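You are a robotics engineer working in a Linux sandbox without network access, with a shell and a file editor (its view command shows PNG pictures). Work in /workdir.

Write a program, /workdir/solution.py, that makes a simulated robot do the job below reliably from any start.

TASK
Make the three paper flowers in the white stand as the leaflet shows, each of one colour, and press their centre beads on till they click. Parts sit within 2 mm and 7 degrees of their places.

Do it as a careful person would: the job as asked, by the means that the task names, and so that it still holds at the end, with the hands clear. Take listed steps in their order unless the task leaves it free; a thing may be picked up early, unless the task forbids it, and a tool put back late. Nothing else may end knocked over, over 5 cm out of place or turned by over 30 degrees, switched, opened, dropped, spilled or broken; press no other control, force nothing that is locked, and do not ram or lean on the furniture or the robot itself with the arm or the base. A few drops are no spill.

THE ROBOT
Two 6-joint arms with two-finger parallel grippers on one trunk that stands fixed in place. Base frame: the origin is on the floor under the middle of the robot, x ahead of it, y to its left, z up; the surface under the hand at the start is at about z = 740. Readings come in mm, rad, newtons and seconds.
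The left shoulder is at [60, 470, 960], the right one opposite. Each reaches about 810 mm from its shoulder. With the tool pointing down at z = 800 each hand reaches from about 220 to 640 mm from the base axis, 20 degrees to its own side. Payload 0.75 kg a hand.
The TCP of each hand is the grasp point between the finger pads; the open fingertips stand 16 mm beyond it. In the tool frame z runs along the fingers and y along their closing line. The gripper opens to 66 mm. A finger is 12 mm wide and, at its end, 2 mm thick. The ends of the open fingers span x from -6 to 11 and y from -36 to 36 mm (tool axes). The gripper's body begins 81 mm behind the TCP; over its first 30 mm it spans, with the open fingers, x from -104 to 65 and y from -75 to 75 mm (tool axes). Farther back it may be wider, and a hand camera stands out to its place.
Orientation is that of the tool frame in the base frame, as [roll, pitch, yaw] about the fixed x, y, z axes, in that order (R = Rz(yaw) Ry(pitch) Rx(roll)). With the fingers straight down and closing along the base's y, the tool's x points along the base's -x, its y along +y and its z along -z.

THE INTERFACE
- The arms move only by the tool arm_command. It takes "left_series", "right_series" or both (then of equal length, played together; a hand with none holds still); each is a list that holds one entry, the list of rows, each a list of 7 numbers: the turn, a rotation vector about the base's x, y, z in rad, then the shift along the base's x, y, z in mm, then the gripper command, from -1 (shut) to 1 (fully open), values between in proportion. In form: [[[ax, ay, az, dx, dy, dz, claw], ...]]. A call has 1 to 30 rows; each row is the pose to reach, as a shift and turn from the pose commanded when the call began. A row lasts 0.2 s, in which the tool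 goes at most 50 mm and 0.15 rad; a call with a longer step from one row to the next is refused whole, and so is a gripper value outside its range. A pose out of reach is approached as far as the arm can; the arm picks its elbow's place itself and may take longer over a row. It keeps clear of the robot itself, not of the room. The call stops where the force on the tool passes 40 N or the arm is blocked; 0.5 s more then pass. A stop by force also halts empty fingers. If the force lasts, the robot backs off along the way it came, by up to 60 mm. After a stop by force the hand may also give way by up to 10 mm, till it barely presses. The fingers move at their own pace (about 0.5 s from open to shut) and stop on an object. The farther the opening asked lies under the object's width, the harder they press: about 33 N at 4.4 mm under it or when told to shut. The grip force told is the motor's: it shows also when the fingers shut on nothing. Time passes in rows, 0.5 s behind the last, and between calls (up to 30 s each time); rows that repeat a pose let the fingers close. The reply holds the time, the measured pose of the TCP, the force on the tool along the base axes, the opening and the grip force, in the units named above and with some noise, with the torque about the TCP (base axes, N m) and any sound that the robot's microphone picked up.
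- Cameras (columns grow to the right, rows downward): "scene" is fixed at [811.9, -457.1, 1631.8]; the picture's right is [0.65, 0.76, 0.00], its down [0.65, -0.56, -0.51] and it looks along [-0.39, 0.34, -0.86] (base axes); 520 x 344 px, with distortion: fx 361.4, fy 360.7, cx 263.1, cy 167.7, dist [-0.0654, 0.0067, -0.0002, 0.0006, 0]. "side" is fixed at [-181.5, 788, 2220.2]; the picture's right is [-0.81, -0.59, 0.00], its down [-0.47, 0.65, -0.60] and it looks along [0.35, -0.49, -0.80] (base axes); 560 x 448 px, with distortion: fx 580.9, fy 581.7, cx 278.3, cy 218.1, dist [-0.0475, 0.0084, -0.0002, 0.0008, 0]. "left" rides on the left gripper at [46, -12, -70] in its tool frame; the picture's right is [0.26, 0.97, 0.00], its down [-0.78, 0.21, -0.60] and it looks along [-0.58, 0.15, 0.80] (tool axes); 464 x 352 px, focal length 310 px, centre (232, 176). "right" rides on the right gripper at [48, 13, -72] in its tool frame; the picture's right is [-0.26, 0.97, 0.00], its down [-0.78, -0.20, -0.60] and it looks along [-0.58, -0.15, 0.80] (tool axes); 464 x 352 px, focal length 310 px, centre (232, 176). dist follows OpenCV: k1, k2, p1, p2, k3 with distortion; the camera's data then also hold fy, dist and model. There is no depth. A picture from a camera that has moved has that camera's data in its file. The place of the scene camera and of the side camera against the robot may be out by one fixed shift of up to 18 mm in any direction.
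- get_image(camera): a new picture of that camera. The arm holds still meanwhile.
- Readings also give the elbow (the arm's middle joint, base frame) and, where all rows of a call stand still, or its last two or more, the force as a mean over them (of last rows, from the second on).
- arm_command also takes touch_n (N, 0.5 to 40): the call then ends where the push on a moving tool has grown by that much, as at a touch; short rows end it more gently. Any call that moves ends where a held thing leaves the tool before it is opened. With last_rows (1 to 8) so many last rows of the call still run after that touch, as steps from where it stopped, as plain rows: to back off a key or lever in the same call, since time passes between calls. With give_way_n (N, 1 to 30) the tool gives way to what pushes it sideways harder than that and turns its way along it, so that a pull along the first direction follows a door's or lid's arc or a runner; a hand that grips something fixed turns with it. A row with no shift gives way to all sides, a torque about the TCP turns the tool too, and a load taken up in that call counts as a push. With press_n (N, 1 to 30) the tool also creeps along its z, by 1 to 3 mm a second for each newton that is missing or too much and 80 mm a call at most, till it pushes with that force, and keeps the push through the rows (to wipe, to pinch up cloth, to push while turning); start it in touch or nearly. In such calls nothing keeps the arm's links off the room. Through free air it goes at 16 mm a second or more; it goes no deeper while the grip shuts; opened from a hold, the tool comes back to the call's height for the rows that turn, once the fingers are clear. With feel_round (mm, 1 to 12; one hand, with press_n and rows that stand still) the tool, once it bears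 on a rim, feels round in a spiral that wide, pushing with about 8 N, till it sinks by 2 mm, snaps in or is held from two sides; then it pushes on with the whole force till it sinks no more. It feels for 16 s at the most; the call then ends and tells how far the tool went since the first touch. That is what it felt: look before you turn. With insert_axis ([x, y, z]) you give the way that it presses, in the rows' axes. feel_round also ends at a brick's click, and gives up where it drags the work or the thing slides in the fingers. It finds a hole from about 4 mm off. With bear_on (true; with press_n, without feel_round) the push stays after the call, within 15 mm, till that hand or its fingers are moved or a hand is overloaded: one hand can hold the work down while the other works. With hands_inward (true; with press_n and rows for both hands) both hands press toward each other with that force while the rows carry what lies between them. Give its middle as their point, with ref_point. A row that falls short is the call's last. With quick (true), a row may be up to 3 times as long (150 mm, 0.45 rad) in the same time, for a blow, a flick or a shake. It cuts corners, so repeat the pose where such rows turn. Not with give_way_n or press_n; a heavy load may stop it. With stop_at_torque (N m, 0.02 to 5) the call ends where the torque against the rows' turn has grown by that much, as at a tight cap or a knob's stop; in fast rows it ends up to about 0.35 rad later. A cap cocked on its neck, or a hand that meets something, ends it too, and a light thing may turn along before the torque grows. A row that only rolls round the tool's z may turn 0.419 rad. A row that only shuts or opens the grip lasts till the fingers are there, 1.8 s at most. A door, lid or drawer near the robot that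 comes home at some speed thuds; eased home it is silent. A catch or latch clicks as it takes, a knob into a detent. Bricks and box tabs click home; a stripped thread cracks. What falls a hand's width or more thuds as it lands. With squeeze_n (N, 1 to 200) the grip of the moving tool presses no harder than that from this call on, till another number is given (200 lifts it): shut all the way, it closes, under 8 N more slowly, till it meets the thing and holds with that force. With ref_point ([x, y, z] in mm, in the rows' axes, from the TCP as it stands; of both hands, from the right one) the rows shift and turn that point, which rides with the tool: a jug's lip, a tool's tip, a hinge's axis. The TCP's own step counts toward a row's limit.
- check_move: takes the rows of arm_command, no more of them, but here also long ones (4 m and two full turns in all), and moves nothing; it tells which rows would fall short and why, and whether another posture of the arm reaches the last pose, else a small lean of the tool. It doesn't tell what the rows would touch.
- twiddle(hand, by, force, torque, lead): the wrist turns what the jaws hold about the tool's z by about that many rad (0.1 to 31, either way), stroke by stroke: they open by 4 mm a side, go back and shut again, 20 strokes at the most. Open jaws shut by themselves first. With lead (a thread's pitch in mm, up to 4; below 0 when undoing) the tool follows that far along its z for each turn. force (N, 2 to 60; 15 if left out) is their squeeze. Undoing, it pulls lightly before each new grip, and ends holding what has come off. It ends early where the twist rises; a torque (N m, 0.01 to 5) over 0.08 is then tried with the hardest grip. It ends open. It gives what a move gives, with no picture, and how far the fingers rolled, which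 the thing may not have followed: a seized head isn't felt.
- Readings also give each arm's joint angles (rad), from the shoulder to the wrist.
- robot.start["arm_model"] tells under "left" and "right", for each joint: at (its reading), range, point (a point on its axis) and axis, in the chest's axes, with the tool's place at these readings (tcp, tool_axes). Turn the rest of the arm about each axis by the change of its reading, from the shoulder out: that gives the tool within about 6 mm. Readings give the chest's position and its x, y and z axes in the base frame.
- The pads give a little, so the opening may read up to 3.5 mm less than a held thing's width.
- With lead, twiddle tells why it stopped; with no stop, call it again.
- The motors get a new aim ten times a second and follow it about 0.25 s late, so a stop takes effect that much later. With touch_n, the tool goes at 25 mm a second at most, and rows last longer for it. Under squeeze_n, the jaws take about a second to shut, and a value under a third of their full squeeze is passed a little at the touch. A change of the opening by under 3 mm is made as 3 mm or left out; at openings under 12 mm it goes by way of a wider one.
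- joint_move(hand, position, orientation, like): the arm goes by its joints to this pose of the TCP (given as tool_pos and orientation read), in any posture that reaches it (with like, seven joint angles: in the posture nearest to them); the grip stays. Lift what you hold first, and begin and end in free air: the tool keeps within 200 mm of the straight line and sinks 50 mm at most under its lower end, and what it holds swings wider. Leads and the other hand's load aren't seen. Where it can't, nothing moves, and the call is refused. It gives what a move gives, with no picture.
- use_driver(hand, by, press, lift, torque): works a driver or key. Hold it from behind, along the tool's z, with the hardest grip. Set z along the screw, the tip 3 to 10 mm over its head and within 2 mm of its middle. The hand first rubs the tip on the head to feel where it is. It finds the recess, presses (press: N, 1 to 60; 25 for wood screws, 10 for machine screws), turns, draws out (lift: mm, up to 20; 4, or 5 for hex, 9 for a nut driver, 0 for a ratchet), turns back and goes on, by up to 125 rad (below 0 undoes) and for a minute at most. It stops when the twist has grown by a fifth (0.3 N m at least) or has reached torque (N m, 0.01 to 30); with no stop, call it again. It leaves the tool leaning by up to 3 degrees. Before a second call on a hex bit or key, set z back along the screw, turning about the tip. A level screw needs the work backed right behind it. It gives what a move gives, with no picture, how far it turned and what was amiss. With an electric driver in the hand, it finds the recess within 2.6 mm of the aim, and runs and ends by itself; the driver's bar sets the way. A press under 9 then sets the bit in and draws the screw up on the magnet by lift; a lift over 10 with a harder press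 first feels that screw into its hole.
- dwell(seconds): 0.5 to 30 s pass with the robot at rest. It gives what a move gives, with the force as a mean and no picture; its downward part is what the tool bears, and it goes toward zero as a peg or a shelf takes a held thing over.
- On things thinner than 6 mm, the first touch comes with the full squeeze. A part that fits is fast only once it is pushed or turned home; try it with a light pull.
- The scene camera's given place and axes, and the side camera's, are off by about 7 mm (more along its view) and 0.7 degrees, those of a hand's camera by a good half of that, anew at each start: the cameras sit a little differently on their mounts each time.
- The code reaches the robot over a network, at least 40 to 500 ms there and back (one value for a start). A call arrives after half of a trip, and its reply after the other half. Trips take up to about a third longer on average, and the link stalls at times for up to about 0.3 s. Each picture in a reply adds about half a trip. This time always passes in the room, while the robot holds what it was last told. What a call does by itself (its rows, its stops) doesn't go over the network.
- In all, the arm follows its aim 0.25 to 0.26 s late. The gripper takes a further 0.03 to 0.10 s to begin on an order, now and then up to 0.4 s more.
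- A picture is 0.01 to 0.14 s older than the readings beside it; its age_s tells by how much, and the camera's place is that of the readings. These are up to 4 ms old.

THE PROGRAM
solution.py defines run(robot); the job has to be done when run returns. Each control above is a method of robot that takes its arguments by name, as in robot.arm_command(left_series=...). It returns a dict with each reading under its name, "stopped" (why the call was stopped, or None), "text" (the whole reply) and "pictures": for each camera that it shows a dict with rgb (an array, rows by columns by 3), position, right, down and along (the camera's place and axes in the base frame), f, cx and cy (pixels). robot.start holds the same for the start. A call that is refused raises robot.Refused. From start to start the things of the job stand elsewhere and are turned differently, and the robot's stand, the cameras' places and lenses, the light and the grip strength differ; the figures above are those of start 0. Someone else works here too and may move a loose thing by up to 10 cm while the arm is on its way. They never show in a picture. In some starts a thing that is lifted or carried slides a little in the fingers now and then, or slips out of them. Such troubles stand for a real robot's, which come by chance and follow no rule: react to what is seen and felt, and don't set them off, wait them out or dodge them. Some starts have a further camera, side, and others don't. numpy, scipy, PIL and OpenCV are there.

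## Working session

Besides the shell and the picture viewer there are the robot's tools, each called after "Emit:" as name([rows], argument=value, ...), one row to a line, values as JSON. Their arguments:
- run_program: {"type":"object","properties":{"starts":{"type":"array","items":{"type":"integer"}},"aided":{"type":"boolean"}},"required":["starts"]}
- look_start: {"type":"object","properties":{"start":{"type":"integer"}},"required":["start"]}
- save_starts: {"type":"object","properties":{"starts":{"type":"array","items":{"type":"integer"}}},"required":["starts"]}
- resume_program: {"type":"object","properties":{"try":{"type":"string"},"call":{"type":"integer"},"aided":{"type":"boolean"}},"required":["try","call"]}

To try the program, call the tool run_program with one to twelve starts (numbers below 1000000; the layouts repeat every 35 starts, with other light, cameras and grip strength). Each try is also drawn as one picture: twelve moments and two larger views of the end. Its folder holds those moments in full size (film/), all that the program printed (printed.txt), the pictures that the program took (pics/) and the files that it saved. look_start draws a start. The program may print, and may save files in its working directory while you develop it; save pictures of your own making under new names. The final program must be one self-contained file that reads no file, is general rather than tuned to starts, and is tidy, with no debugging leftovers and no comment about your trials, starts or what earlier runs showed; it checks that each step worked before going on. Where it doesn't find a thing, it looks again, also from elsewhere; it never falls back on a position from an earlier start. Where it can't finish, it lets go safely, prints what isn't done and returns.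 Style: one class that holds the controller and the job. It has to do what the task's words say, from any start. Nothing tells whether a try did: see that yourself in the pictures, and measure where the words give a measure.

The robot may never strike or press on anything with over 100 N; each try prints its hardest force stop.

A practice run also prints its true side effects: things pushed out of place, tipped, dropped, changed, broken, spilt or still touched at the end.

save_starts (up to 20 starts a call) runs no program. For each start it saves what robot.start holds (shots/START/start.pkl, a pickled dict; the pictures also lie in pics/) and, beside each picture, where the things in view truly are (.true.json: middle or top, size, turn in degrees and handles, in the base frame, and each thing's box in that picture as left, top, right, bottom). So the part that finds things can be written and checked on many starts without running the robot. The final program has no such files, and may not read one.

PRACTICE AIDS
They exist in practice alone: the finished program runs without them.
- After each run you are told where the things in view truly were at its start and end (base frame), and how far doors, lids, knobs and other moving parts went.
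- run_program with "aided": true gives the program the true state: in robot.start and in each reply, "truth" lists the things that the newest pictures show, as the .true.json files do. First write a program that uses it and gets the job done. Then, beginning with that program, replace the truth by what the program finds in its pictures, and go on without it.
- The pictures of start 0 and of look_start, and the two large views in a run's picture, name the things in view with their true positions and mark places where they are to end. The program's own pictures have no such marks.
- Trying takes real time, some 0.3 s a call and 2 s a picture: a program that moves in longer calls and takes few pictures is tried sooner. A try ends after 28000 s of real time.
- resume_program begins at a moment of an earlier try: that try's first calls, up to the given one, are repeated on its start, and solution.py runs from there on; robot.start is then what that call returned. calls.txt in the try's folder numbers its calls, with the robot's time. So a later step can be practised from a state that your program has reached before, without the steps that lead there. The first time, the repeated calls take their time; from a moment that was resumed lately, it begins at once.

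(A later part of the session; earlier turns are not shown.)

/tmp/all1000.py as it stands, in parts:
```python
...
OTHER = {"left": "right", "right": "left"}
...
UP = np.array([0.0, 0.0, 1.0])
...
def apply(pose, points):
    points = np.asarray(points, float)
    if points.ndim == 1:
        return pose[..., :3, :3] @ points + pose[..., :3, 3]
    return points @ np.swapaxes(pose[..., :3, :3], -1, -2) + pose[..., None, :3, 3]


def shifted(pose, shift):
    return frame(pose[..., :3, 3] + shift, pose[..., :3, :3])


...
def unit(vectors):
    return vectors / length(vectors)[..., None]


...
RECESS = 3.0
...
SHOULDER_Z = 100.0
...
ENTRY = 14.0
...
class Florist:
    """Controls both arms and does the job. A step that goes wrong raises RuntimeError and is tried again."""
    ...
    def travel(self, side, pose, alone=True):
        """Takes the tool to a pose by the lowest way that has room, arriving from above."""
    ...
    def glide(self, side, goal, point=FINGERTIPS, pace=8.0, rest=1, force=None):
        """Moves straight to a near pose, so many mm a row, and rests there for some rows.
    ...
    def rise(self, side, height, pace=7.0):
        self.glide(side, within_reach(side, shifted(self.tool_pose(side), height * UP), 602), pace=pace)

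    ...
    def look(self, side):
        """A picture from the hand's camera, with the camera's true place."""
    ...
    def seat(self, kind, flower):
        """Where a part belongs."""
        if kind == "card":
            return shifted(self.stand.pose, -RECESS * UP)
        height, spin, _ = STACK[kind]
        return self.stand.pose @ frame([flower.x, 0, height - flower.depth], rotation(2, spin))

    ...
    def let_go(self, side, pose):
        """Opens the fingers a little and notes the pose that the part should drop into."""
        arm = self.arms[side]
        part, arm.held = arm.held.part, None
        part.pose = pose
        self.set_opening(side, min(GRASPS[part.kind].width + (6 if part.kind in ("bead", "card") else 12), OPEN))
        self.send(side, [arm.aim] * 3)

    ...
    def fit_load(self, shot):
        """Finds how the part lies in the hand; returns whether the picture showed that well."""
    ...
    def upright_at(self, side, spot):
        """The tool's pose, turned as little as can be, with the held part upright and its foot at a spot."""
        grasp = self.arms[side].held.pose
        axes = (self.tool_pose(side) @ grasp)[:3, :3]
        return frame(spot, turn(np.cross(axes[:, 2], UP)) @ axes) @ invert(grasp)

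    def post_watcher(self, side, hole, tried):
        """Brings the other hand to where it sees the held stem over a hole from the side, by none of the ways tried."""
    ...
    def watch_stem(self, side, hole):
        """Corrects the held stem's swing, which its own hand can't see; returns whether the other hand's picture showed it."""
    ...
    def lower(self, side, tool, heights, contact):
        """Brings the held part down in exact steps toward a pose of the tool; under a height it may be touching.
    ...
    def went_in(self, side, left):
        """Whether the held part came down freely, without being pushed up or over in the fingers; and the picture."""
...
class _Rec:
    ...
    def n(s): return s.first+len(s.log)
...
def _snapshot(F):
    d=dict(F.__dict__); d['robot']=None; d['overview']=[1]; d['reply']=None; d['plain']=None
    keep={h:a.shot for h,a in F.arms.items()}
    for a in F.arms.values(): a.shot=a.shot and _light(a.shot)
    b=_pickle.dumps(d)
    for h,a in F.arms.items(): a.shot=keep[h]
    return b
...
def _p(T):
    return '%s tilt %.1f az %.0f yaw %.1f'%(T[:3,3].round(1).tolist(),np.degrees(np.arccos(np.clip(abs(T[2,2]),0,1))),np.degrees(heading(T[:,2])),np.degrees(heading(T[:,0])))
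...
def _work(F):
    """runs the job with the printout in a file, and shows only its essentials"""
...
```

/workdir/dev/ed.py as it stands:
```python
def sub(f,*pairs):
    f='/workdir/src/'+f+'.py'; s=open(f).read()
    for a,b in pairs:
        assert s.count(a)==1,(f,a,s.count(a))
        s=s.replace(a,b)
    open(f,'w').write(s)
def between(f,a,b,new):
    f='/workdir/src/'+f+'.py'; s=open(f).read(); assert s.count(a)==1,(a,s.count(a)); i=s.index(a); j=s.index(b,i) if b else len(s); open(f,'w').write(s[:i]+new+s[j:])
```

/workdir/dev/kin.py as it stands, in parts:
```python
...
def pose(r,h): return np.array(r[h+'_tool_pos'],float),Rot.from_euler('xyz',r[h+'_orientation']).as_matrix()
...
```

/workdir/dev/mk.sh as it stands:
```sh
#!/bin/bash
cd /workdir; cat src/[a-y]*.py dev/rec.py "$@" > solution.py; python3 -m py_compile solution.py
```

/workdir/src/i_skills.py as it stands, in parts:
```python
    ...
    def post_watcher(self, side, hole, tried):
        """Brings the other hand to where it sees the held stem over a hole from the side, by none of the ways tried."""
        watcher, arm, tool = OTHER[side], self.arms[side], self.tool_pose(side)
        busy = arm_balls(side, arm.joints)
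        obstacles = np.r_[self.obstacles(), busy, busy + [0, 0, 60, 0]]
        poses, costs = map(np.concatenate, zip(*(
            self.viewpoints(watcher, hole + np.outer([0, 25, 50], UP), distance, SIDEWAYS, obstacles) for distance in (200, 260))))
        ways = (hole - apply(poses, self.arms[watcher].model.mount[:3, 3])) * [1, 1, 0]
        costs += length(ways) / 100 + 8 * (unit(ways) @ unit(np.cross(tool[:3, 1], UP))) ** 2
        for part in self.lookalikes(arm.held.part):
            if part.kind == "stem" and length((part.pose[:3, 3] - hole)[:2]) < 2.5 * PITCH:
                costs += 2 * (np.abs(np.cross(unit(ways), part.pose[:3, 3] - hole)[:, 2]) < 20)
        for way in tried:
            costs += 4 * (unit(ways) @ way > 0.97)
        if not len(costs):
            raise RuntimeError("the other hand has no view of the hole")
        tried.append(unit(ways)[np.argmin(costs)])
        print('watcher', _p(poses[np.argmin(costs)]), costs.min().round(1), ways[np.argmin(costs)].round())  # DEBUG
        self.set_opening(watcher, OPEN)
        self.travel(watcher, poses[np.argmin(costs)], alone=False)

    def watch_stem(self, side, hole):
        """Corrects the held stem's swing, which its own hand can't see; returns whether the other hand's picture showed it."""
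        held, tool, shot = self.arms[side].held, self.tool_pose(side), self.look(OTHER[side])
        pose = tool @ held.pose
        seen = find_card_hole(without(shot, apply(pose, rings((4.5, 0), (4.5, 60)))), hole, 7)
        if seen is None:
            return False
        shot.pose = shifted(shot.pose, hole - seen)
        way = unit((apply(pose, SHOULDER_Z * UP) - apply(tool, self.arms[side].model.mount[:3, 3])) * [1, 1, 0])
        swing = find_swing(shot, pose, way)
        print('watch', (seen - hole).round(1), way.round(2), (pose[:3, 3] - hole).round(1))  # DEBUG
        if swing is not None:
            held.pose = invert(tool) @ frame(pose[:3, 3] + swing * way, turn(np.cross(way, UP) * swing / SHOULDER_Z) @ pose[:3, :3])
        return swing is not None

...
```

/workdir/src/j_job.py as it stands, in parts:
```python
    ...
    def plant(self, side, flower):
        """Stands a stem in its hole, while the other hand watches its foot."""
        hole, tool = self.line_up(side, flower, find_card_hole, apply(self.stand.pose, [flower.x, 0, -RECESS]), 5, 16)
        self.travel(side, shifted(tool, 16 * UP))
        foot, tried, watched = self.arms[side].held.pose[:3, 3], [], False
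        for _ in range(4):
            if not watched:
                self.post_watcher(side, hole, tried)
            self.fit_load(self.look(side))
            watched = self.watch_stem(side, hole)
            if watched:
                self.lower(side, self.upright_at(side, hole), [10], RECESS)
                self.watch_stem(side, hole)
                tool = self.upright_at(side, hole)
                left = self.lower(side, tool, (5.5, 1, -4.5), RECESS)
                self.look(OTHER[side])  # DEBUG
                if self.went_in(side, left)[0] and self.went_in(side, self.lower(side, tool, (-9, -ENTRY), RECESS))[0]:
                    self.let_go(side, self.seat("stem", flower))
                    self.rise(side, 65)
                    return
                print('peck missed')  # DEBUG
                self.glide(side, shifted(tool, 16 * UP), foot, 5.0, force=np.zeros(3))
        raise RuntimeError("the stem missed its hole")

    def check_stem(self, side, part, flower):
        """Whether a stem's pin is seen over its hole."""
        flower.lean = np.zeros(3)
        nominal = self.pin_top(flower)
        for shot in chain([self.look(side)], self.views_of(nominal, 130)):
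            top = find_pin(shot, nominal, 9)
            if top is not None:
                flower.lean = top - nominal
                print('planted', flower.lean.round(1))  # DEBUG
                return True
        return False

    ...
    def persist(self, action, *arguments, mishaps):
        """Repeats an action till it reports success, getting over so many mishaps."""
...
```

```bash
cd /workdir; cat > /tmp/e.py <<'E'
exec(open('dev/ed.py').read())
sub('i_skills',
('''for distance in (200, 260))))''','''for distance in (200, 260, 320))))'''),
('''        if not len(costs):
            raise RuntimeError("the other hand has no view of the hole")
''','''        if not len(costs):
            return False
'''),
('''        self.travel(watcher, poses[np.argmin(costs)], alone=False)
''','''        self.travel(watcher, poses[np.argmin(costs)], alone=False)
        return True
'''),
('''        """Brings the other hand to where it sees the held stem over a hole from the side, by none of the ways tried."""''',
'''        """Brings the other hand, if it can, to where it sees the held stem over a hole from a side not yet tried."""'''),
('''        way = unit((apply(pose, SHOULDER_Z * UP) - apply(tool, self.arms[side].model.mount[:3, 3])) * [1, 1, 0])
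        swing''','''        way = unit(np.cross(tool[:3, 1], UP))
        swing'''),
)
between('j_job','''        foot, tried, watched =''','''    def check_stem''','''        foot, tried, watched = self.arms[side].held.pose[:3, 3], [], False
        for guess in (0, 3, -3, 6, -6):
            for _ in range(2):
                posted = watched or (len(tried) < 4 and self.post_watcher(side, hole, tried))
                self.fit_load(self.look(side))
                watched = posted and self.watch_stem(side, hole)
                if watched or not posted:
                    break
            if watched:
                self.lower(side, self.upright_at(side, hole), [10], RECESS)
                self.watch_stem(side, hole)
            tool = self.upright_at(side, hole + (0 if watched else guess) * unit(np.cross(tool[:3, 1], UP)))
            left = self.lower(side, tool, (5.5, 1, -4.5), RECESS)
            self.look(OTHER[side]) if watched else None  # DEBUG
            if self.went_in(side, left)[0] and self.went_in(side, self.lower(side, tool, (-9, -ENTRY), RECESS))[0]:
                self.let_go(side, self.seat("stem", flower))
                self.rise(side, 65)
                return
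            print('peck missed')  # DEBUG
            self.glide(side, shifted(tool, 16 * UP), foot, 5.0, force=np.zeros(3))
        raise RuntimeError("the stem missed its hole")

''')
E
python3 /tmp/e.py; cat dev/ed.py; sed -n '/def plant/,/def check_stem/p' src/j_job.py
cat > dev/survey.py <<'E'
def run(robot):
    F=Florist(_Rec(robot))
    def work():
        print('ready',F.persist(F.survey,mishaps=2)); F.robot.marks[F.robot.n()]=_snapshot(F)
        print('A stand',_p(F.stand.pose),'missing',[(p.kind,p.colour) for p in F.parts if p.pose is None])
    F.work=work; _work(F)
E
dev/mk.sh dev/survey.py; timeout 500 python3 dev/fake.py 0 1 0; grep -n -E "Trouble|watcher|FAKE (touch|limit)" runs/fake0/trace.txt | head -40
```

```text
def sub(f,*pairs):
    f='/workdir/src/'+f+'.py'; s=open(f).read()
    for a,b in pairs:
        assert s.count(a)==1,(f,a,s.count(a))
        s=s.replace(a,b)
    open(f,'w').write(s)
def between(f,a,b,new):
    f='/workdir/src/'+f+'.py'; s=open(f).read(); assert s.count(a)==1,(a,s.count(a)); i=s.index(a); j=s.index(b,i) if b else len(s); open(f,'w').write(s[:i]+new+s[j:])
    def plant(self, side, flower):
        """Stands a stem in its hole, while the other hand watches its foot."""
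        hole, tool = self.line_up(side, flower, find_card_hole, apply(self.stand.pose, [flower.x, 0, -RECESS]), 5, 16)
        self.travel(side, shifted(tool, 16 * UP))
        foot, tried, watched = self.arms[side].held.pose[:3, 3], [], False
        for guess in (0, 3, -3, 6, -6):
            for _ in range(2):
                posted = watched or (len(tried) < 4 and self.post_watcher(side, hole, tried))
                self.fit_load(self.look(side))
                watched = posted and self.watch_stem(side, hole)
                if watched or not posted:
                    break
            if watched:
                self.lower(side, self.upright_at(side, hole), [10], RECESS)
                self.watch_stem(side, hole)
            tool = self.upright_at(side, hole + (0 if watched else guess) * unit(np.cross(tool[:3, 1], UP)))
            left = self.lower(side, tool, (5.5, 1, -4.5), RECESS)
            self.look(OTHER[side]) if watched else None  # DEBUG
            if self.went_in(side, left)[0] and self.went_in(side, self.lower(side, tool, (-9, -ENTRY), RECESS))[0]:
                self.let_go(side, self.seat("stem", flower))
                self.rise(side, 65)
                return
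            print('peck missed')  # DEBUG
            self.glide(side, shifted(tool, 16 * UP), foot, 5.0, force=np.zeros(3))
        raise RuntimeError("the stem missed its hole")

    def check_stem(self, side, part, flower):
The three flowers are made.
calls 550 pics 148 clock 813.2000000000191 real s 44 cpu 44
placed 16
44:watcher [420.8, 168.1, 987.9] tilt 13.0 az -90 yaw 90.0 -0.2 [  42. -204.   -0.]
53:watcher [455.9, 170.8, 987.9] tilt 13.0 az -105 yaw 75.0 -0.4 [ -12. -208.   -0.]
94:watcher [530.1, 60.5, 943.8] tilt 76.0 az -105 yaw -105.0 0.5 [-103. -220.   -0.]
143:watcher [507.5, 88.6, 904.8] tilt 76.0 az -105 yaw -105.0 0.3 [ -83. -179.   -0.]
```

Emit:
run_program(starts=[13,17,18,24,27,28,30,31,32,33,34,25])

```text
start 13: the program crashed; ended at 66 s after 45 calls; force stops 0; side effects: none; picture: runs/028_start13/film.png
truly, at the start (base frame, mm): white flower stand middle [480.0, -75.0, 763.0], turned -90.0 degrees; moss card middle [371.0, -353.0, 757.0], turned -90.0 degrees; flower stem middle [574.0, -437.0, 811.0], turned -90.0 degrees; leaf collar middle [571.0, -322.0, 752.0], turned 96.0 degrees; large petal cup middle [488.0, 244.0, 754.0], turned -19.0 degrees; middle petal cup middle [402.0, 282.0, 754.0], turned -73.0 degrees; small petal cup middle [669.0, 231.0, 746.0], turned 179.0 degrees; flower stem middle [504.0, -437.0, 811.0], turned -90.0 degrees; leaf collar middle [463.0, -295.0, 752.0], turned -23.0 degrees; large petal cup middle [619.0, 109.0, 754.0], turned 67.0 degrees; middle petal cup middle [584.0, 9.0, 746.0], turned 145.0 degrees; small petal cup middle [402.0, 200.0, 754.0], turned -45.0 degrees; flower stem middle [434.0, -438.0, 811.0], turned -90.0 degrees; leaf collar middle [617.0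, -157.0, 744.0], turned 91.0 degrees; large petal cup middle [430.0, 84.0, 754.0], turned -169.0 degrees; middle petal cup middle [578.0, 200.0, 754.0], turned -51.0 degrees
truly, at the end (base frame, mm): white flower stand middle [480.0, -75.0, 763.0], turned -90.0 degrees; moss card middle [371.0, -353.0, 757.0], turned -90.0 degrees; flower stem middle [574.0, -437.0, 811.0], turned -90.0 degrees; leaf collar middle [571.0, -322.0, 752.0], turned 96.0 degrees; large petal cup middle [488.0, 244.0, 754.0], turned -19.0 degrees; middle petal cup middle [402.0, 282.0, 754.0], turned -73.0 degrees; small petal cup middle [669.0, 231.0, 746.0], turned 179.0 degrees; flower stem middle [504.0, -437.0, 811.0], turned -90.0 degrees; leaf collar middle [463.0, -295.0, 752.0], turned -23.0 degrees; large petal cup middle [619.0, 109.0, 754.0], turned 67.0 degrees; middle petal cup middle [584.0, 9.0, 746.0], turned 145.0 degrees; small petal cup middle [402.0, 200.0, 754.0], turned -45.0 degrees; flower stem middle [434.0, -438.0, 811.0], turned -90.0 degrees; leaf collar middle [617.0, -157.0, 744.0], turned 91.0 degrees; large petal cup middle [430.0, 84.0, 754.0], turned -169.0 degrees; middle petal cup middle [578.0, 200.0, 754.0], turned -51.0 degrees
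Traceback (most recent call last):
  File "solution.py", line 2543, in run
    F.work=work; _work(F)
                 ~~~~~^^^
  File "solution.py", line 2535, in _work
    _save(F); _sys.stdout.close(); _sys.stdout=out
    ~~~~~^^^
  File "solution.py", line 2505, in _save
    _pickle.dump(([_light(s) for s in F.overview],F.plain),open('base.pkl','wb')); r.marks['end']=_snapshot(F); _pickle.dump(r.marks,open('marks.pkl','wb'))
                                                                                                  ~~~~~~~~~^^^
  File "solution.py", line 2494, in _snapshot
    b=_pickle.dumps(d)
AttributeError: Can't get local object 'run.<locals>.work'

start 17: the program crashed; ended at 70 s after 45 calls; force stops 0; side effects: none; picture: runs/028_start17/film.png
truly, at the start (base frame, mm): white flower stand middle [470.0, 76.0, 763.0], turned 52.0 degrees; moss card middle [332.0, -200.0, 757.0], turned -90.0 degrees; flower stem middle [535.0, -285.0, 811.0], turned -90.0 degrees; leaf collar middle [568.0, -199.0, 752.0], turned 103.0 degrees; large petal cup middle [440.0, 350.0, 754.0], turned -90.0 degrees; middle petal cup middle [328.0, 429.0, 754.0], turned -58.0 degrees; small petal cup middle [552.0, 437.0, 754.0], turned 20.0 degrees; flower stem middle [465.0, -285.0, 811.0], turned -90.0 degrees; leaf collar middle [467.0, -236.0, 752.0], turned -88.0 degrees; large petal cup middle [645.0, 296.0, 746.0], turned 2.0 degrees; middle petal cup middle [440.0, 268.0, 754.0], turned -62.0 degrees; small petal cup middle [352.0, 350.0, 754.0], turned -45.0 degrees; flower stem middle [395.0, -285.0, 811.0], turned -90.0 degrees; leaf collar middle [395.0, -200.0, 752.0], turned -90.0 degrees; large petal cup middle [296.0,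 258.0, 753.0], turned -177.0 degrees; middle petal cup middle [528.0, 350.0, 754.0], turned -51.0 degrees
truly, at the end (base frame, mm): white flower stand middle [470.0, 76.0, 763.0], turned 52.0 degrees; moss card middle [332.0, -200.0, 757.0], turned -90.0 degrees; flower stem middle [535.0, -285.0, 811.0], turned -90.0 degrees; leaf collar middle [568.0, -199.0, 752.0], turned 103.0 degrees; large petal cup middle [440.0, 350.0, 754.0], turned -90.0 degrees; middle petal cup middle [328.0, 429.0, 754.0], turned -58.0 degrees; small petal cup middle [552.0, 437.0, 754.0], turned 20.0 degrees; flower stem middle [465.0, -285.0, 811.0], turned -90.0 degrees; leaf collar middle [467.0, -236.0, 752.0], turned -88.0 degrees; large petal cup middle [645.0, 296.0, 746.0], turned 2.0 degrees; middle petal cup middle [440.0, 268.0, 754.0], turned -62.0 degrees; small petal cup middle [352.0, 350.0, 754.0], turned -45.0 degrees; flower stem middle [395.0, -285.0, 811.0], turned -90.0 degrees; leaf collar middle [395.0, -200.0, 752.0], turned -90.0 degrees; large petal cup middle [296.0, 258.0, 753.0], turned -177.0 degrees; middle petal cup middle [528.0, 350.0, 754.0], turned -51.0 degrees
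Traceback (most recent call last):
  File "solution.py", line 2543, in run
    F.work=work; _work(F)
                 ~~~~~^^^
  File "solution.py", line 2535, in _work
    _save(F); _sys.stdout.close(); _sys.stdout=out
    ~~~~~^^^
  File "solution.py", line 2505, in _save
    _pickle.dump(([_light(s) for s in F.overview],F.plain),open('base.pkl','wb')); r.marks['end']=_snapshot(F); _pickle.dump(r.marks,open('marks.pkl','wb'))
                                                                                                  ~~~~~~~~~^^^
  File "solution.py", line 2494, in _snapshot
    b=_pickle.dumps(d)
AttributeError: Can't get local object 'run.<locals>.work'

start 18: the program crashed; ended at 66 s after 45 calls; force stops 0; side effects: none; picture: runs/028_start18/film.png
truly, at the start (base frame, mm): white flower stand middle [496.0, 79.0, 763.0], turned 47.0 degrees; moss card middle [382.0, -200.0, 757.0], turned -90.0 degrees; flower stem middle [585.0, -285.0, 811.0], turned -90.0 degrees; leaf collar middle [682.0, -202.0, 744.0], turned 14.0 degrees; large petal cup middle [490.0, 350.0, 754.0], turned -90.0 degrees; middle petal cup middle [374.0, 468.0, 754.0], turned 59.0 degrees; small petal cup middle [550.0, 285.0, 754.0], turned -119.0 degrees; flower stem middle [515.0, -285.0, 811.0], turned -90.0 degrees; leaf collar middle [515.0, -200.0, 752.0], turned -90.0 degrees; large petal cup middle [578.0, 432.0, 754.0], turned -79.0 degrees; middle petal cup middle [490.0, 268.0, 754.0], turned -62.0 degrees; small petal cup middle [402.0, 350.0, 754.0], turned -45.0 degrees; flower stem middle [445.0, -285.0, 811.0], turned -90.0 degrees; leaf collar middle [524.0, -127.0, 752.0], turned 159.0 degrees; large petal cup middle [396.0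, 241.0, 754.0], turned -149.0 degrees; middle petal cup middle [578.0, 350.0, 754.0], turned -51.0 degrees
truly, at the end (base frame, mm): white flower stand middle [496.0, 79.0, 763.0], turned 47.0 degrees; moss card middle [382.0, -200.0, 757.0], turned -90.0 degrees; flower stem middle [585.0, -285.0, 811.0], turned -90.0 degrees; leaf collar middle [682.0, -202.0, 744.0], turned 14.0 degrees; large petal cup middle [490.0, 350.0, 754.0], turned -90.0 degrees; middle petal cup middle [374.0, 468.0, 754.0], turned 59.0 degrees; small petal cup middle [550.0, 285.0, 754.0], turned -119.0 degrees; flower stem middle [515.0, -285.0, 811.0], turned -90.0 degrees; leaf collar middle [515.0, -200.0, 752.0], turned -90.0 degrees; large petal cup middle [578.0, 432.0, 754.0], turned -79.0 degrees; middle petal cup middle [490.0, 268.0, 754.0], turned -62.0 degrees; small petal cup middle [402.0, 350.0, 754.0], turned -45.0 degrees; flower stem middle [445.0, -285.0, 811.0], turned -90.0 degrees; leaf collar middle [524.0, -127.0, 752.0], turned 159.0 degrees; large petal cup middle [396.0, 241.0, 754.0], turned -149.0 degrees; middle petal cup middle [578.0, 350.0, 754.0], turned -51.0 degrees
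Traceback (most recent call last):
  File "solution.py", line 2543, in run
    F.work=work; _work(F)
                 ~~~~~^^^
  File "solution.py", line 2535, in _work
    _save(F); _sys.stdout.close(); _sys.stdout=out
    ~~~~~^^^
  File "solution.py", line 2505, in _save
    _pickle.dump(([_light(s) for s in F.overview],F.plain),open('base.pkl','wb')); r.marks['end']=_snapshot(F); _pickle.dump(r.marks,open('marks.pkl','wb'))
                                                                                                  ~~~~~~~~~^^^
  File "solution.py", line 2494, in _snapshot
    b=_pickle.dumps(d)
AttributeError: Can't get local object 'run.<locals>.work'

start 24: the program crashed; ended at 78 s after 45 calls; force stops 0; side effects: none; picture: runs/028_start24/film.png
truly, at the start (base frame, mm): white flower stand middle [497.0, 7.0, 763.0], turned -155.0 degrees; moss card middle [332.0, -300.0, 757.0], turned -90.0 degrees; flower stem middle [535.0, -385.0, 811.0], turned -90.0 degrees; leaf collar middle [535.0, -300.0, 752.0], turned -90.0 degrees; large petal cup middle [305.0, 52.0, 746.0], turned -8.0 degrees; middle petal cup middle [375.0, 354.0, 754.0], turned -154.0 degrees; small petal cup middle [697.0, 256.0, 746.0], turned 75.0 degrees; flower stem middle [465.0, -385.0, 811.0], turned -90.0 degrees; leaf collar middle [465.0, -300.0, 752.0], turned -90.0 degrees; large petal cup middle [534.0, 335.0, 754.0], turned -80.0 degrees; middle petal cup middle [483.0, 135.0, 754.0], turned -97.0 degrees; small petal cup middle [357.0, 256.0, 754.0], turned -46.0 degrees; flower stem middle [395.0, -385.0, 811.0], turned -90.0 degrees; leaf collar middle [395.0, -300.0, 752.0], turned -90.0 degrees; large petal cup middle [322.0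, 153.0, 754.0], turned 81.0 degrees; middle petal cup middle [533.0, 253.0, 754.0], turned -52.0 degrees
truly, at the end (base frame, mm): white flower stand middle [497.0, 7.0, 763.0], turned -155.0 degrees; moss card middle [332.0, -300.0, 757.0], turned -90.0 degrees; flower stem middle [535.0, -385.0, 811.0], turned -90.0 degrees; leaf collar middle [535.0, -300.0, 752.0], turned -90.0 degrees; large petal cup middle [305.0, 52.0, 746.0], turned -8.0 degrees; middle petal cup middle [375.0, 354.0, 754.0], turned -154.0 degrees; small petal cup middle [697.0, 256.0, 746.0], turned 75.0 degrees; flower stem middle [465.0, -385.0, 811.0], turned -90.0 degrees; leaf collar middle [465.0, -300.0, 752.0], turned -90.0 degrees; large petal cup middle [534.0, 335.0, 754.0], turned -80.0 degrees; middle petal cup middle [483.0, 135.0, 754.0], turned -97.0 degrees; small petal cup middle [357.0, 256.0, 754.0], turned -46.0 degrees; flower stem middle [395.0, -385.0, 811.0], turned -90.0 degrees; leaf collar middle [395.0, -300.0, 752.0], turned -90.0 degrees; large petal cup middle [322.0, 153.0, 754.0], turned 81.0 degrees; middle petal cup middle [533.0, 253.0, 754.0], turned -52.0 degrees
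Traceback (most recent call last):
  File "solution.py", line 2543, in run
    F.work=work; _work(F)
                 ~~~~~^^^
  File "solution.py", line 2535, in _work
    _save(F); _sys.stdout.close(); _sys.stdout=out
    ~~~~~^^^
  File "solution.py", line 2505, in _save
    _pickle.dump(([_light(s) for s in F.overview],F.plain),open('base.pkl','wb')); r.marks['end']=_snapshot(F); _pickle.dump(r.marks,open('marks.pkl','wb'))
                                                                                                  ~~~~~~~~~^^^
  File "solution.py", line 2494, in _snapshot
    b=_pickle.dumps(d)
AttributeError: Can't get local object 'run.<locals>.work'

start 27: the program crashed; ended at 70 s after 46 calls; force stops 0; side effects: none; picture: runs/028_start27/film.png
truly, at the start (base frame, mm): white flower stand middle [464.0, -55.0, 763.0], turned -146.0 degrees; moss card middle [367.0, -309.0, 757.0], turned -88.0 degrees; flower stem middle [573.0, -385.0, 811.0], turned -88.0 degrees; leaf collar middle [667.0, -269.0, 744.0], turned 97.0 degrees; large petal cup middle [490.0, 250.0, 754.0], turned -90.0 degrees; middle petal cup middle [342.0, 323.0, 751.0], turned -109.0 degrees; small petal cup middle [563.0, 184.0, 754.0], turned -51.0 degrees; flower stem middle [503.0, -388.0, 811.0], turned -88.0 degrees; leaf collar middle [509.0, -253.0, 752.0], turned 127.0 degrees; large petal cup middle [681.0, 324.0, 746.0], turned 122.0 degrees; middle petal cup middle [485.0, 139.0, 754.0], turned -36.0 degrees; small petal cup middle [402.0, 250.0, 754.0], turned -45.0 degrees; flower stem middle [433.0, -391.0, 811.0], turned -88.0 degrees; leaf collar middle [430.0, -306.0, 752.0], turned -88.0 degrees; large petal cup middle [347.0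, 114.0, 749.0], turned 42.0 degrees; middle petal cup middle [578.0, 250.0, 754.0], turned -51.0 degrees
truly, at the end (base frame, mm): white flower stand middle [464.0, -55.0, 763.0], turned -146.0 degrees; moss card middle [367.0, -309.0, 757.0], turned -88.0 degrees; flower stem middle [573.0, -385.0, 811.0], turned -88.0 degrees; leaf collar middle [667.0, -269.0, 744.0], turned 97.0 degrees; large petal cup middle [490.0, 250.0, 754.0], turned -90.0 degrees; middle petal cup middle [342.0, 323.0, 751.0], turned -109.0 degrees; small petal cup middle [563.0, 184.0, 754.0], turned -51.0 degrees; flower stem middle [503.0, -388.0, 811.0], turned -88.0 degrees; leaf collar middle [509.0, -253.0, 752.0], turned 127.0 degrees; large petal cup middle [681.0, 324.0, 746.0], turned 122.0 degrees; middle petal cup middle [485.0, 139.0, 754.0], turned -36.0 degrees; small petal cup middle [402.0, 250.0, 754.0], turned -45.0 degrees; flower stem middle [433.0, -391.0, 811.0], turned -88.0 degrees; leaf collar middle [430.0, -306.0, 752.0], turned -88.0 degrees; large petal cup middle [347.0, 114.0, 749.0], turned 42.0 degrees; middle petal cup middle [578.0, 250.0, 754.0], turned -51.0 degrees
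Traceback (most recent call last):
  File "solution.py", line 2543, in run
    F.work=work; _work(F)
                 ~~~~~^^^
  File "solution.py", line 2535, in _work
    _save(F); _sys.stdout.close(); _sys.stdout=out
    ~~~~~^^^
  File "solution.py", line 2505, in _save
    _pickle.dump(([_light(s) for s in F.overview],F.plain),open('base.pkl','wb')); r.marks['end']=_snapshot(F); _pickle.dump(r.marks,open('marks.pkl','wb'))
                                                                                                  ~~~~~~~~~^^^
  File "solution.py", line 2494, in _snapshot
    b=_pickle.dumps(d)
AttributeError: Can't get local object 'run.<locals>.work'

start 28: the program crashed; ended at 85 s after 46 calls; force stops 0; side effects: none; picture: runs/028_start28/film.png
truly, at the start (base frame, mm): white flower stand middle [449.0, 63.0, 763.0], turned -148.0 degrees; moss card middle [382.0, -250.0, 757.0], turned -90.0 degrees; flower stem middle [585.0, -335.0, 811.0], turned -90.0 degrees; leaf collar middle [626.0, -93.0, 744.0], turned 144.0 degrees; large petal cup middle [490.0, 300.0, 754.0], turned -90.0 degrees; middle petal cup middle [429.0, 380.0, 754.0], turned -73.0 degrees; small petal cup middle [640.0, 136.0, 746.0], turned 37.0 degrees; flower stem middle [515.0, -335.0, 811.0], turned -90.0 degrees; leaf collar middle [434.0, -102.0, 744.0], turned -141.0 degrees; large petal cup middle [703.0, 340.0, 746.0], turned -157.0 degrees; middle petal cup middle [490.0, 218.0, 754.0], turned -62.0 degrees; small petal cup middle [402.0, 300.0, 754.0], turned -45.0 degrees; flower stem middle [445.0, -335.0, 811.0], turned -90.0 degrees; leaf collar middle [539.0, -85.0, 744.0], turned -125.0 degrees; large petal cup middle [368.0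, 218.0, 754.0], turned 80.0 degrees; middle petal cup middle [578.0, 300.0, 754.0], turned -51.0 degrees
truly, at the end (base frame, mm): white flower stand middle [449.0, 63.0, 763.0], turned -148.0 degrees; moss card middle [382.0, -250.0, 757.0], turned -90.0 degrees; flower stem middle [585.0, -335.0, 811.0], turned -90.0 degrees; leaf collar middle [626.0, -93.0, 744.0], turned 144.0 degrees; large petal cup middle [490.0, 300.0, 754.0], turned -90.0 degrees; middle petal cup middle [429.0, 380.0, 754.0], turned -73.0 degrees; small petal cup middle [640.0, 136.0, 746.0], turned 37.0 degrees; flower stem middle [515.0, -335.0, 811.0], turned -90.0 degrees; leaf collar middle [434.0, -102.0, 744.0], turned -141.0 degrees; large petal cup middle [703.0, 340.0, 746.0], turned -157.0 degrees; middle petal cup middle [490.0, 218.0, 754.0], turned -62.0 degrees; small petal cup middle [402.0, 300.0, 754.0], turned -45.0 degrees; flower stem middle [445.0, -335.0, 811.0], turned -90.0 degrees; leaf collar middle [539.0, -85.0, 744.0], turned -125.0 degrees; large petal cup middle [368.0, 218.0, 754.0], turned 80.0 degrees; middle petal cup middle [578.0, 300.0, 754.0], turned -51.0 degrees
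Traceback (most recent call last):
  File "solution.py", line 2543, in run
    F.work=work; _work(F)
                 ~~~~~^^^
  File "solution.py", line 2535, in _work
    _save(F); _sys.stdout.close(); _sys.stdout=out
    ~~~~~^^^
  File "solution.py", line 2505, in _save
    _pickle.dump(([_light(s) for s in F.overview],F.plain),open('base.pkl','wb')); r.marks['end']=_snapshot(F); _pickle.dump(r.marks,open('marks.pkl','wb'))
                                                                                                  ~~~~~~~~~^^^
  File "solution.py", line 2494, in _snapshot
    b=_pickle.dumps(d)
AttributeError: Can't get local object 'run.<locals>.work'

start 30: the program crashed; ended at 76 s after 45 calls; force stops 0; side effects: none; picture: runs/028_start30/film.png
truly, at the start (base frame, mm): white flower stand middle [436.0, 5.0, 763.0], turned -152.0 degrees; moss card middle [332.0, -300.0, 757.0], turned -90.0 degrees; flower stem middle [535.0, -385.0, 811.0], turned -90.0 degrees; leaf collar middle [757.0, -295.0, 744.0], turned 35.0 degrees; large petal cup middle [440.0, 250.0, 754.0], turned -90.0 degrees; middle petal cup middle [377.0, 320.0, 754.0], turned -53.0 degrees; small petal cup middle [669.0, 250.0, 746.0], turned 17.0 degrees; flower stem middle [465.0, -385.0, 811.0], turned -90.0 degrees; leaf collar middle [339.0, -124.0, 744.0], turned 176.0 degrees; large petal cup middle [734.0, 323.0, 746.0], turned 19.0 degrees; middle petal cup middle [406.0, 141.0, 754.0], turned 84.0 degrees; small petal cup middle [352.0, 250.0, 754.0], turned -45.0 degrees; flower stem middle [395.0, -385.0, 811.0], turned -90.0 degrees; leaf collar middle [395.0, -300.0, 752.0], turned -90.0 degrees; large petal cup middle [304.0,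 137.0, 754.0], turned -28.0 degrees; middle petal cup middle [528.0, 250.0, 754.0], turned -51.0 degrees
truly, at the end (base frame, mm): white flower stand middle [436.0, 5.0, 763.0], turned -152.0 degrees; moss card middle [332.0, -300.0, 757.0], turned -90.0 degrees; flower stem middle [535.0, -385.0, 811.0], turned -90.0 degrees; leaf collar middle [757.0, -295.0, 744.0], turned 35.0 degrees; large petal cup middle [440.0, 250.0, 754.0], turned -90.0 degrees; middle petal cup middle [377.0, 320.0, 754.0], turned -53.0 degrees; small petal cup middle [669.0, 250.0, 746.0], turned 17.0 degrees; flower stem middle [465.0, -385.0, 811.0], turned -90.0 degrees; leaf collar middle [339.0, -124.0, 744.0], turned 176.0 degrees; large petal cup middle [734.0, 323.0, 746.0], turned 19.0 degrees; middle petal cup middle [406.0, 141.0, 754.0], turned 84.0 degrees; small petal cup middle [352.0, 250.0, 754.0], turned -45.0 degrees; flower stem middle [395.0, -385.0, 811.0], turned -90.0 degrees; leaf collar middle [395.0, -300.0, 752.0], turned -90.0 degrees; large petal cup middle [304.0, 137.0, 754.0], turned -28.0 degrees; middle petal cup middle [528.0, 250.0, 754.0], turned -51.0 degrees
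Traceback (most recent call last):
  File "solution.py", line 2543, in run
    F.work=work; _work(F)
                 ~~~~~^^^
  File "solution.py", line 2535, in _work
    _save(F); _sys.stdout.close(); _sys.stdout=out
    ~~~~~^^^
  File "solution.py", line 2505, in _save
    _pickle.dump(([_light(s) for s in F.overview],F.plain),open('base.pkl','wb')); r.marks['end']=_snapshot(F); _pickle.dump(r.marks,open('marks.pkl','wb'))
                                                                                                  ~~~~~~~~~^^^
  File "solution.py", line 2494, in _snapshot
    b=_pickle.dumps(d)
AttributeError: Can't get local object 'run.<locals>.work'

start 31: the program crashed; ended at 80 s after 45 calls; force stops 0; side effects: none; picture: runs/028_start31/film.png
truly, at the start (base frame, mm): white flower stand middle [411.0, -2.0, 763.0], turned -160.0 degrees; moss card middle [382.0, -300.0, 757.0], turned -90.0 degrees; flower stem middle [585.0, -385.0, 811.0], turned -90.0 degrees; leaf collar middle [617.0, -286.0, 752.0], turned -37.0 degrees; large petal cup middle [490.0, 250.0, 754.0], turned -90.0 degrees; middle petal cup middle [420.0, 331.0, 755.0], turned 46.0 degrees; small petal cup middle [578.0, 112.0, 747.0], turned 58.0 degrees; flower stem middle [515.0, -385.0, 811.0], turned -90.0 degrees; leaf collar middle [489.0, -250.0, 752.0], turned 0.0 degrees; large petal cup middle [578.0, 332.0, 754.0], turned -79.0 degrees; middle petal cup middle [342.0, 267.0, 750.0], turned -100.0 degrees; small petal cup middle [402.0, 250.0, 754.0], turned -45.0 degrees; flower stem middle [445.0, -385.0, 811.0], turned -90.0 degrees; leaf collar middle [588.0, -109.0, 744.0], turned 49.0 degrees; large petal cup middle [380.0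, 137.0, 754.0], turned 111.0 degrees; middle petal cup middle [578.0, 250.0, 754.0], turned -51.0 degrees
truly, at the end (base frame, mm): white flower stand middle [411.0, -2.0, 763.0], turned -160.0 degrees; moss card middle [382.0, -300.0, 757.0], turned -90.0 degrees; flower stem middle [585.0, -385.0, 811.0], turned -90.0 degrees; leaf collar middle [617.0, -286.0, 752.0], turned -37.0 degrees; large petal cup middle [490.0, 250.0, 754.0], turned -90.0 degrees; middle petal cup middle [420.0, 331.0, 755.0], turned 46.0 degrees; small petal cup middle [578.0, 112.0, 747.0], turned 58.0 degrees; flower stem middle [515.0, -385.0, 811.0], turned -90.0 degrees; leaf collar middle [489.0, -250.0, 752.0], turned 0.0 degrees; large petal cup middle [578.0, 332.0, 754.0], turned -79.0 degrees; middle petal cup middle [342.0, 267.0, 750.0], turned -100.0 degrees; small petal cup middle [402.0, 250.0, 754.0], turned -45.0 degrees; flower stem middle [445.0, -385.0, 811.0], turned -90.0 degrees; leaf collar middle [588.0, -109.0, 744.0], turned 49.0 degrees; large petal cup middle [380.0, 137.0, 754.0], turned 111.0 degrees; middle petal cup middle [578.0, 250.0, 754.0], turned -51.0 degrees
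Traceback (most recent call last):
  File "solution.py", line 2543, in run
    F.work=work; _work(F)
                 ~~~~~^^^
  File "solution.py", line 2535, in _work
    _save(F); _sys.stdout.close(); _sys.stdout=out
    ~~~~~^^^
  File "solution.py", line 2505, in _save
    _pickle.dump(([_light(s) for s in F.overview],F.plain),open('base.pkl','wb')); r.marks['end']=_snapshot(F); _pickle.dump(r.marks,open('marks.pkl','wb'))
                                                                                                  ~~~~~~~~~^^^
  File "solution.py", line 2494, in _snapshot
    b=_pickle.dumps(d)
AttributeError: Can't get local object 'run.<locals>.work'

start 32: the program crashed; ended at 66 s after 45 calls; force stops 0; side effects: none; picture: runs/028_start32/film.png
truly, at the start (base frame, mm): white flower stand middle [475.0, -38.0, 763.0], turned 7.0 degrees; moss card middle [332.0, -350.0, 757.0], turned -90.0 degrees; flower stem middle [535.0, -435.0, 811.0], turned -90.0 degrees; leaf collar middle [584.0, -380.0, 751.0], turned -90.0 degrees; large petal cup middle [440.0, 238.0, 754.0], turned 70.0 degrees; middle petal cup middle [366.0, 307.0, 754.0], turned -180.0 degrees; small petal cup middle [705.0, 203.0, 746.0], turned 8.0 degrees; flower stem middle [465.0, -435.0, 811.0], turned -90.0 degrees; leaf collar middle [476.0, -278.0, 752.0], turned 156.0 degrees; large petal cup middle [567.0, 289.0, 754.0], turned 169.0 degrees; middle petal cup middle [301.0, 131.0, 754.0], turned -72.0 degrees; small petal cup middle [352.0, 200.0, 754.0], turned -45.0 degrees; flower stem middle [395.0, -435.0, 811.0], turned -90.0 degrees; leaf collar middle [331.0, -167.0, 744.0], turned -178.0 degrees; large petal cup middle [303.0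, 18.0, 746.0], turned -64.0 degrees; middle petal cup middle [528.0, 200.0, 754.0], turned -51.0 degrees
truly, at the end (base frame, mm): white flower stand middle [475.0, -38.0, 763.0], turned 7.0 degrees; moss card middle [332.0, -350.0, 757.0], turned -90.0 degrees; flower stem middle [535.0, -435.0, 811.0], turned -90.0 degrees; leaf collar middle [584.0, -380.0, 751.0], turned -90.0 degrees; large petal cup middle [440.0, 238.0, 754.0], turned 70.0 degrees; middle petal cup middle [366.0, 307.0, 754.0], turned -180.0 degrees; small petal cup middle [705.0, 203.0, 746.0], turned 8.0 degrees; flower stem middle [465.0, -435.0, 811.0], turned -90.0 degrees; leaf collar middle [476.0, -278.0, 752.0], turned 156.0 degrees; large petal cup middle [567.0, 289.0, 754.0], turned 169.0 degrees; middle petal cup middle [301.0, 131.0, 754.0], turned -72.0 degrees; small petal cup middle [352.0, 200.0, 754.0], turned -45.0 degrees; flower stem middle [395.0, -435.0, 811.0], turned -90.0 degrees; leaf collar middle [331.0, -167.0, 744.0], turned -178.0 degrees; large petal cup middle [303.0, 18.0, 746.0], turned -64.0 degrees; middle petal cup middle [528.0, 200.0, 754.0], turned -51.0 degrees
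Traceback (most recent call last):
  File "solution.py", line 2543, in run
    F.work=work; _work(F)
                 ~~~~~^^^
  File "solution.py", line 2535, in _work
    _save(F); _sys.stdout.close(); _sys.stdout=out
    ~~~~~^^^
  File "solution.py", line 2505, in _save
    _pickle.dump(([_light(s) for s in F.overview],F.plain),open('base.pkl','wb')); r.marks['end']=_snapshot(F); _pickle.dump(r.marks,open('marks.pkl','wb'))
                                                                                                  ~~~~~~~~~^^^
  File "solution.py", line 2494, in _snapshot
    b=_pickle.dumps(d)
AttributeError: Can't get local object 'run.<locals>.work'

start 33: the program crashed; ended at 65 s after 45 calls; force stops 0; side effects: none; picture: runs/028_start33/film.png
truly, at the start (base frame, mm): white flower stand middle [470.0, 105.0, 763.0], turned -39.0 degrees; moss card middle [332.0, -200.0, 757.0], turned -90.0 degrees; flower stem middle [535.0, -285.0, 811.0], turned -90.0 degrees; leaf collar middle [516.0, -31.0, 744.0], turned 88.0 degrees; large petal cup middle [440.0, 350.0, 754.0], turned -90.0 degrees; middle petal cup middle [339.0, 460.0, 754.0], turned -116.0 degrees; small petal cup middle [677.0, 346.0, 746.0], turned -84.0 degrees; flower stem middle [465.0, -285.0, 811.0], turned -90.0 degrees; leaf collar middle [465.0, -200.0, 752.0], turned -90.0 degrees; large petal cup middle [528.0, 432.0, 754.0], turned -79.0 degrees; middle petal cup middle [425.0, 276.0, 755.0], turned 18.0 degrees; small petal cup middle [352.0, 350.0, 754.0], turned -45.0 degrees; flower stem middle [395.0, -285.0, 811.0], turned -90.0 degrees; leaf collar middle [406.0, -119.0, 752.0], turned 60.0 degrees; large petal cup middle [303.0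, 202.0, 747.0], turned -24.0 degrees; middle petal cup middle [528.0, 350.0, 754.0], turned -51.0 degrees
truly, at the end (base frame, mm): white flower stand middle [470.0, 105.0, 763.0], turned -39.0 degrees; moss card middle [332.0, -200.0, 757.0], turned -90.0 degrees; flower stem middle [535.0, -285.0, 811.0], turned -90.0 degrees; leaf collar middle [516.0, -31.0, 744.0], turned 88.0 degrees; large petal cup middle [440.0, 350.0, 754.0], turned -90.0 degrees; middle petal cup middle [339.0, 460.0, 754.0], turned -116.0 degrees; small petal cup middle [677.0, 346.0, 746.0], turned -84.0 degrees; flower stem middle [465.0, -285.0, 811.0], turned -90.0 degrees; leaf collar middle [465.0, -200.0, 752.0], turned -90.0 degrees; large petal cup middle [528.0, 432.0, 754.0], turned -79.0 degrees; middle petal cup middle [425.0, 276.0, 755.0], turned 18.0 degrees; small petal cup middle [352.0, 350.0, 754.0], turned -45.0 degrees; flower stem middle [395.0, -285.0, 811.0], turned -90.0 degrees; leaf collar middle [406.0, -119.0, 752.0], turned 60.0 degrees; large petal cup middle [303.0, 202.0, 747.0], turned -24.0 degrees; middle petal cup middle [528.0, 350.0, 754.0], turned -51.0 degrees
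Traceback (most recent call last):
  File "solution.py", line 2543, in run
    F.work=work; _work(F)
                 ~~~~~^^^
  File "solution.py", line 2535, in _work
    _save(F); _sys.stdout.close(); _sys.stdout=out
    ~~~~~^^^
  File "solution.py", line 2505, in _save
    _pickle.dump(([_light(s) for s in F.overview],F.plain),open('base.pkl','wb')); r.marks['end']=_snapshot(F); _pickle.dump(r.marks,open('marks.pkl','wb'))
                                                                                                  ~~~~~~~~~^^^
  File "solution.py", line 2494, in _snapshot
    b=_pickle.dumps(d)
AttributeError: Can't get local object 'run.<locals>.work'

start 34: the program crashed; ended at 69 s after 45 calls; force stops 0; side effects: none; picture: runs/028_start34/film.png
truly, at the start (base frame, mm): white flower stand middle [479.0, 101.0, 763.0], turned 10.0 degrees; moss card middle [332.0, -200.0, 757.0], turned -90.0 degrees; flower stem middle [535.0, -285.0, 811.0], turned -90.0 degrees; leaf collar middle [694.0, -229.0, 744.0], turned -71.0 degrees; large petal cup middle [300.0, 154.0, 746.0], turned -140.0 degrees; middle petal cup middle [357.0, 467.0, 754.0], turned 173.0 degrees; small petal cup middle [608.0, 197.0, 746.0], turned 178.0 degrees; flower stem middle [465.0, -285.0, 811.0], turned -90.0 degrees; leaf collar middle [482.0, -190.0, 752.0], turned -132.0 degrees; large petal cup middle [496.0, 231.0, 754.0], turned -142.0 degrees; middle petal cup middle [460.0, 318.0, 754.0], turned 177.0 degrees; small petal cup middle [352.0, 350.0, 754.0], turned -45.0 degrees; flower stem middle [395.0, -285.0, 811.0], turned -90.0 degrees; leaf collar middle [395.0, -200.0, 752.0], turned -90.0 degrees; large petal cup middle [321.0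, 258.0, 754.0], turned 84.0 degrees; middle petal cup middle [528.0, 350.0, 754.0], turned -51.0 degrees
truly, at the end (base frame, mm): white flower stand middle [479.0, 101.0, 763.0], turned 10.0 degrees; moss card middle [332.0, -200.0, 757.0], turned -90.0 degrees; flower stem middle [535.0, -285.0, 811.0], turned -90.0 degrees; leaf collar middle [694.0, -229.0, 744.0], turned -71.0 degrees; large petal cup middle [300.0, 154.0, 746.0], turned -140.0 degrees; middle petal cup middle [357.0, 467.0, 754.0], turned 173.0 degrees; small petal cup middle [608.0, 197.0, 746.0], turned 178.0 degrees; flower stem middle [465.0, -285.0, 811.0], turned -90.0 degrees; leaf collar middle [482.0, -190.0, 752.0], turned -132.0 degrees; large petal cup middle [496.0, 231.0, 754.0], turned -142.0 degrees; middle petal cup middle [460.0, 318.0, 754.0], turned 177.0 degrees; small petal cup middle [352.0, 350.0, 754.0], turned -45.0 degrees; flower stem middle [395.0, -285.0, 811.0], turned -90.0 degrees; leaf collar middle [395.0, -200.0, 752.0], turned -90.0 degrees; large petal cup middle [321.0, 258.0, 754.0], turned 84.0 degrees; middle petal cup middle [528.0, 350.0, 754.0], turned -51.0 degrees
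Traceback (most recent call last):
  File "solution.py", line 2543, in run
    F.work=work; _work(F)
                 ~~~~~^^^
  File "solution.py", line 2535, in _work
    _save(F); _sys.stdout.close(); _sys.stdout=out
    ~~~~~^^^
  File "solution.py", line 2505, in _save
    _pickle.dump(([_light(s) for s in F.overview],F.plain),open('base.pkl','wb')); r.marks['end']=_snapshot(F); _pickle.dump(r.marks,open('marks.pkl','wb'))
                                                                                                  ~~~~~~~~~^^^
  File "solution.py", line 2494, in _snapshot
    b=_pickle.dumps(d)
AttributeError: Can't get local object 'run.<locals>.work'

start 25: the program crashed; ended at 66 s after 46 calls; force stops 0; side effects: none; picture: runs/028_start25/film.png
truly, at the start (base frame, mm): white flower stand middle [325.0, -61.0, 763.0], turned -6.0 degrees; moss card middle [282.0, -300.0, 757.0], turned -90.0 degrees; flower stem middle [485.0, -385.0, 811.0], turned -90.0 degrees; leaf collar middle [521.0, -159.0, 745.0], turned -59.0 degrees; large petal cup middle [390.0, 250.0, 754.0], turned -90.0 degrees; middle petal cup middle [311.0, 369.0, 754.0], turned 128.0 degrees; small petal cup middle [582.0, 220.0, 746.0], turned 13.0 degrees; flower stem middle [415.0, -385.0, 811.0], turned -90.0 degrees; leaf collar middle [415.0, -300.0, 752.0], turned -90.0 degrees; large petal cup middle [637.0, 321.0, 746.0], turned -122.0 degrees; middle petal cup middle [491.0, 52.0, 746.0], turned -142.0 degrees; small petal cup middle [302.0, 250.0, 754.0], turned -45.0 degrees; flower stem middle [345.0, -385.0, 811.0], turned -90.0 degrees; leaf collar middle [345.0, -300.0, 752.0], turned -90.0 degrees; large petal cup middle [277.0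, 71.0, 746.0], turned -83.0 degrees; middle petal cup middle [478.0, 250.0, 754.0], turned -51.0 degrees
truly, at the end (base frame, mm): white flower stand middle [325.0, -61.0, 763.0], turned -6.0 degrees; moss card middle [282.0, -300.0, 757.0], turned -90.0 degrees; flower stem middle [485.0, -385.0, 811.0], turned -90.0 degrees; leaf collar middle [521.0, -159.0, 745.0], turned -59.0 degrees; large petal cup middle [390.0, 250.0, 754.0], turned -90.0 degrees; middle petal cup middle [311.0, 369.0, 754.0], turned 128.0 degrees; small petal cup middle [582.0, 220.0, 746.0], turned 13.0 degrees; flower stem middle [415.0, -385.0, 811.0], turned -90.0 degrees; leaf collar middle [415.0, -300.0, 752.0], turned -90.0 degrees; large petal cup middle [637.0, 321.0, 746.0], turned -122.0 degrees; middle petal cup middle [491.0, 52.0, 746.0], turned -142.0 degrees; small petal cup middle [302.0, 250.0, 754.0], turned -45.0 degrees; flower stem middle [345.0, -385.0, 811.0], turned -90.0 degrees; leaf collar middle [345.0, -300.0, 752.0], turned -90.0 degrees; large petal cup middle [277.0, 71.0, 746.0], turned -83.0 degrees; middle petal cup middle [478.0, 250.0, 754.0], turned -51.0 degrees
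Traceback (most recent call last):
  File "solution.py", line 2543, in run
    F.work=work; _work(F)
                 ~~~~~^^^
  File "solution.py", line 2535, in _work
    _save(F); _sys.stdout.close(); _sys.stdout=out
    ~~~~~^^^
  File "solution.py", line 2505, in _save
    _pickle.dump(([_light(s) for s in F.overview],F.plain),open('base.pkl','wb')); r.marks['end']=_snapshot(F); _pickle.dump(r.marks,open('marks.pkl','wb'))
                                                                                                  ~~~~~~~~~^^^
  File "solution.py", line 2494, in _snapshot
    b=_pickle.dumps(d)
AttributeError: Can't get local object 'run.<locals>.work'
```

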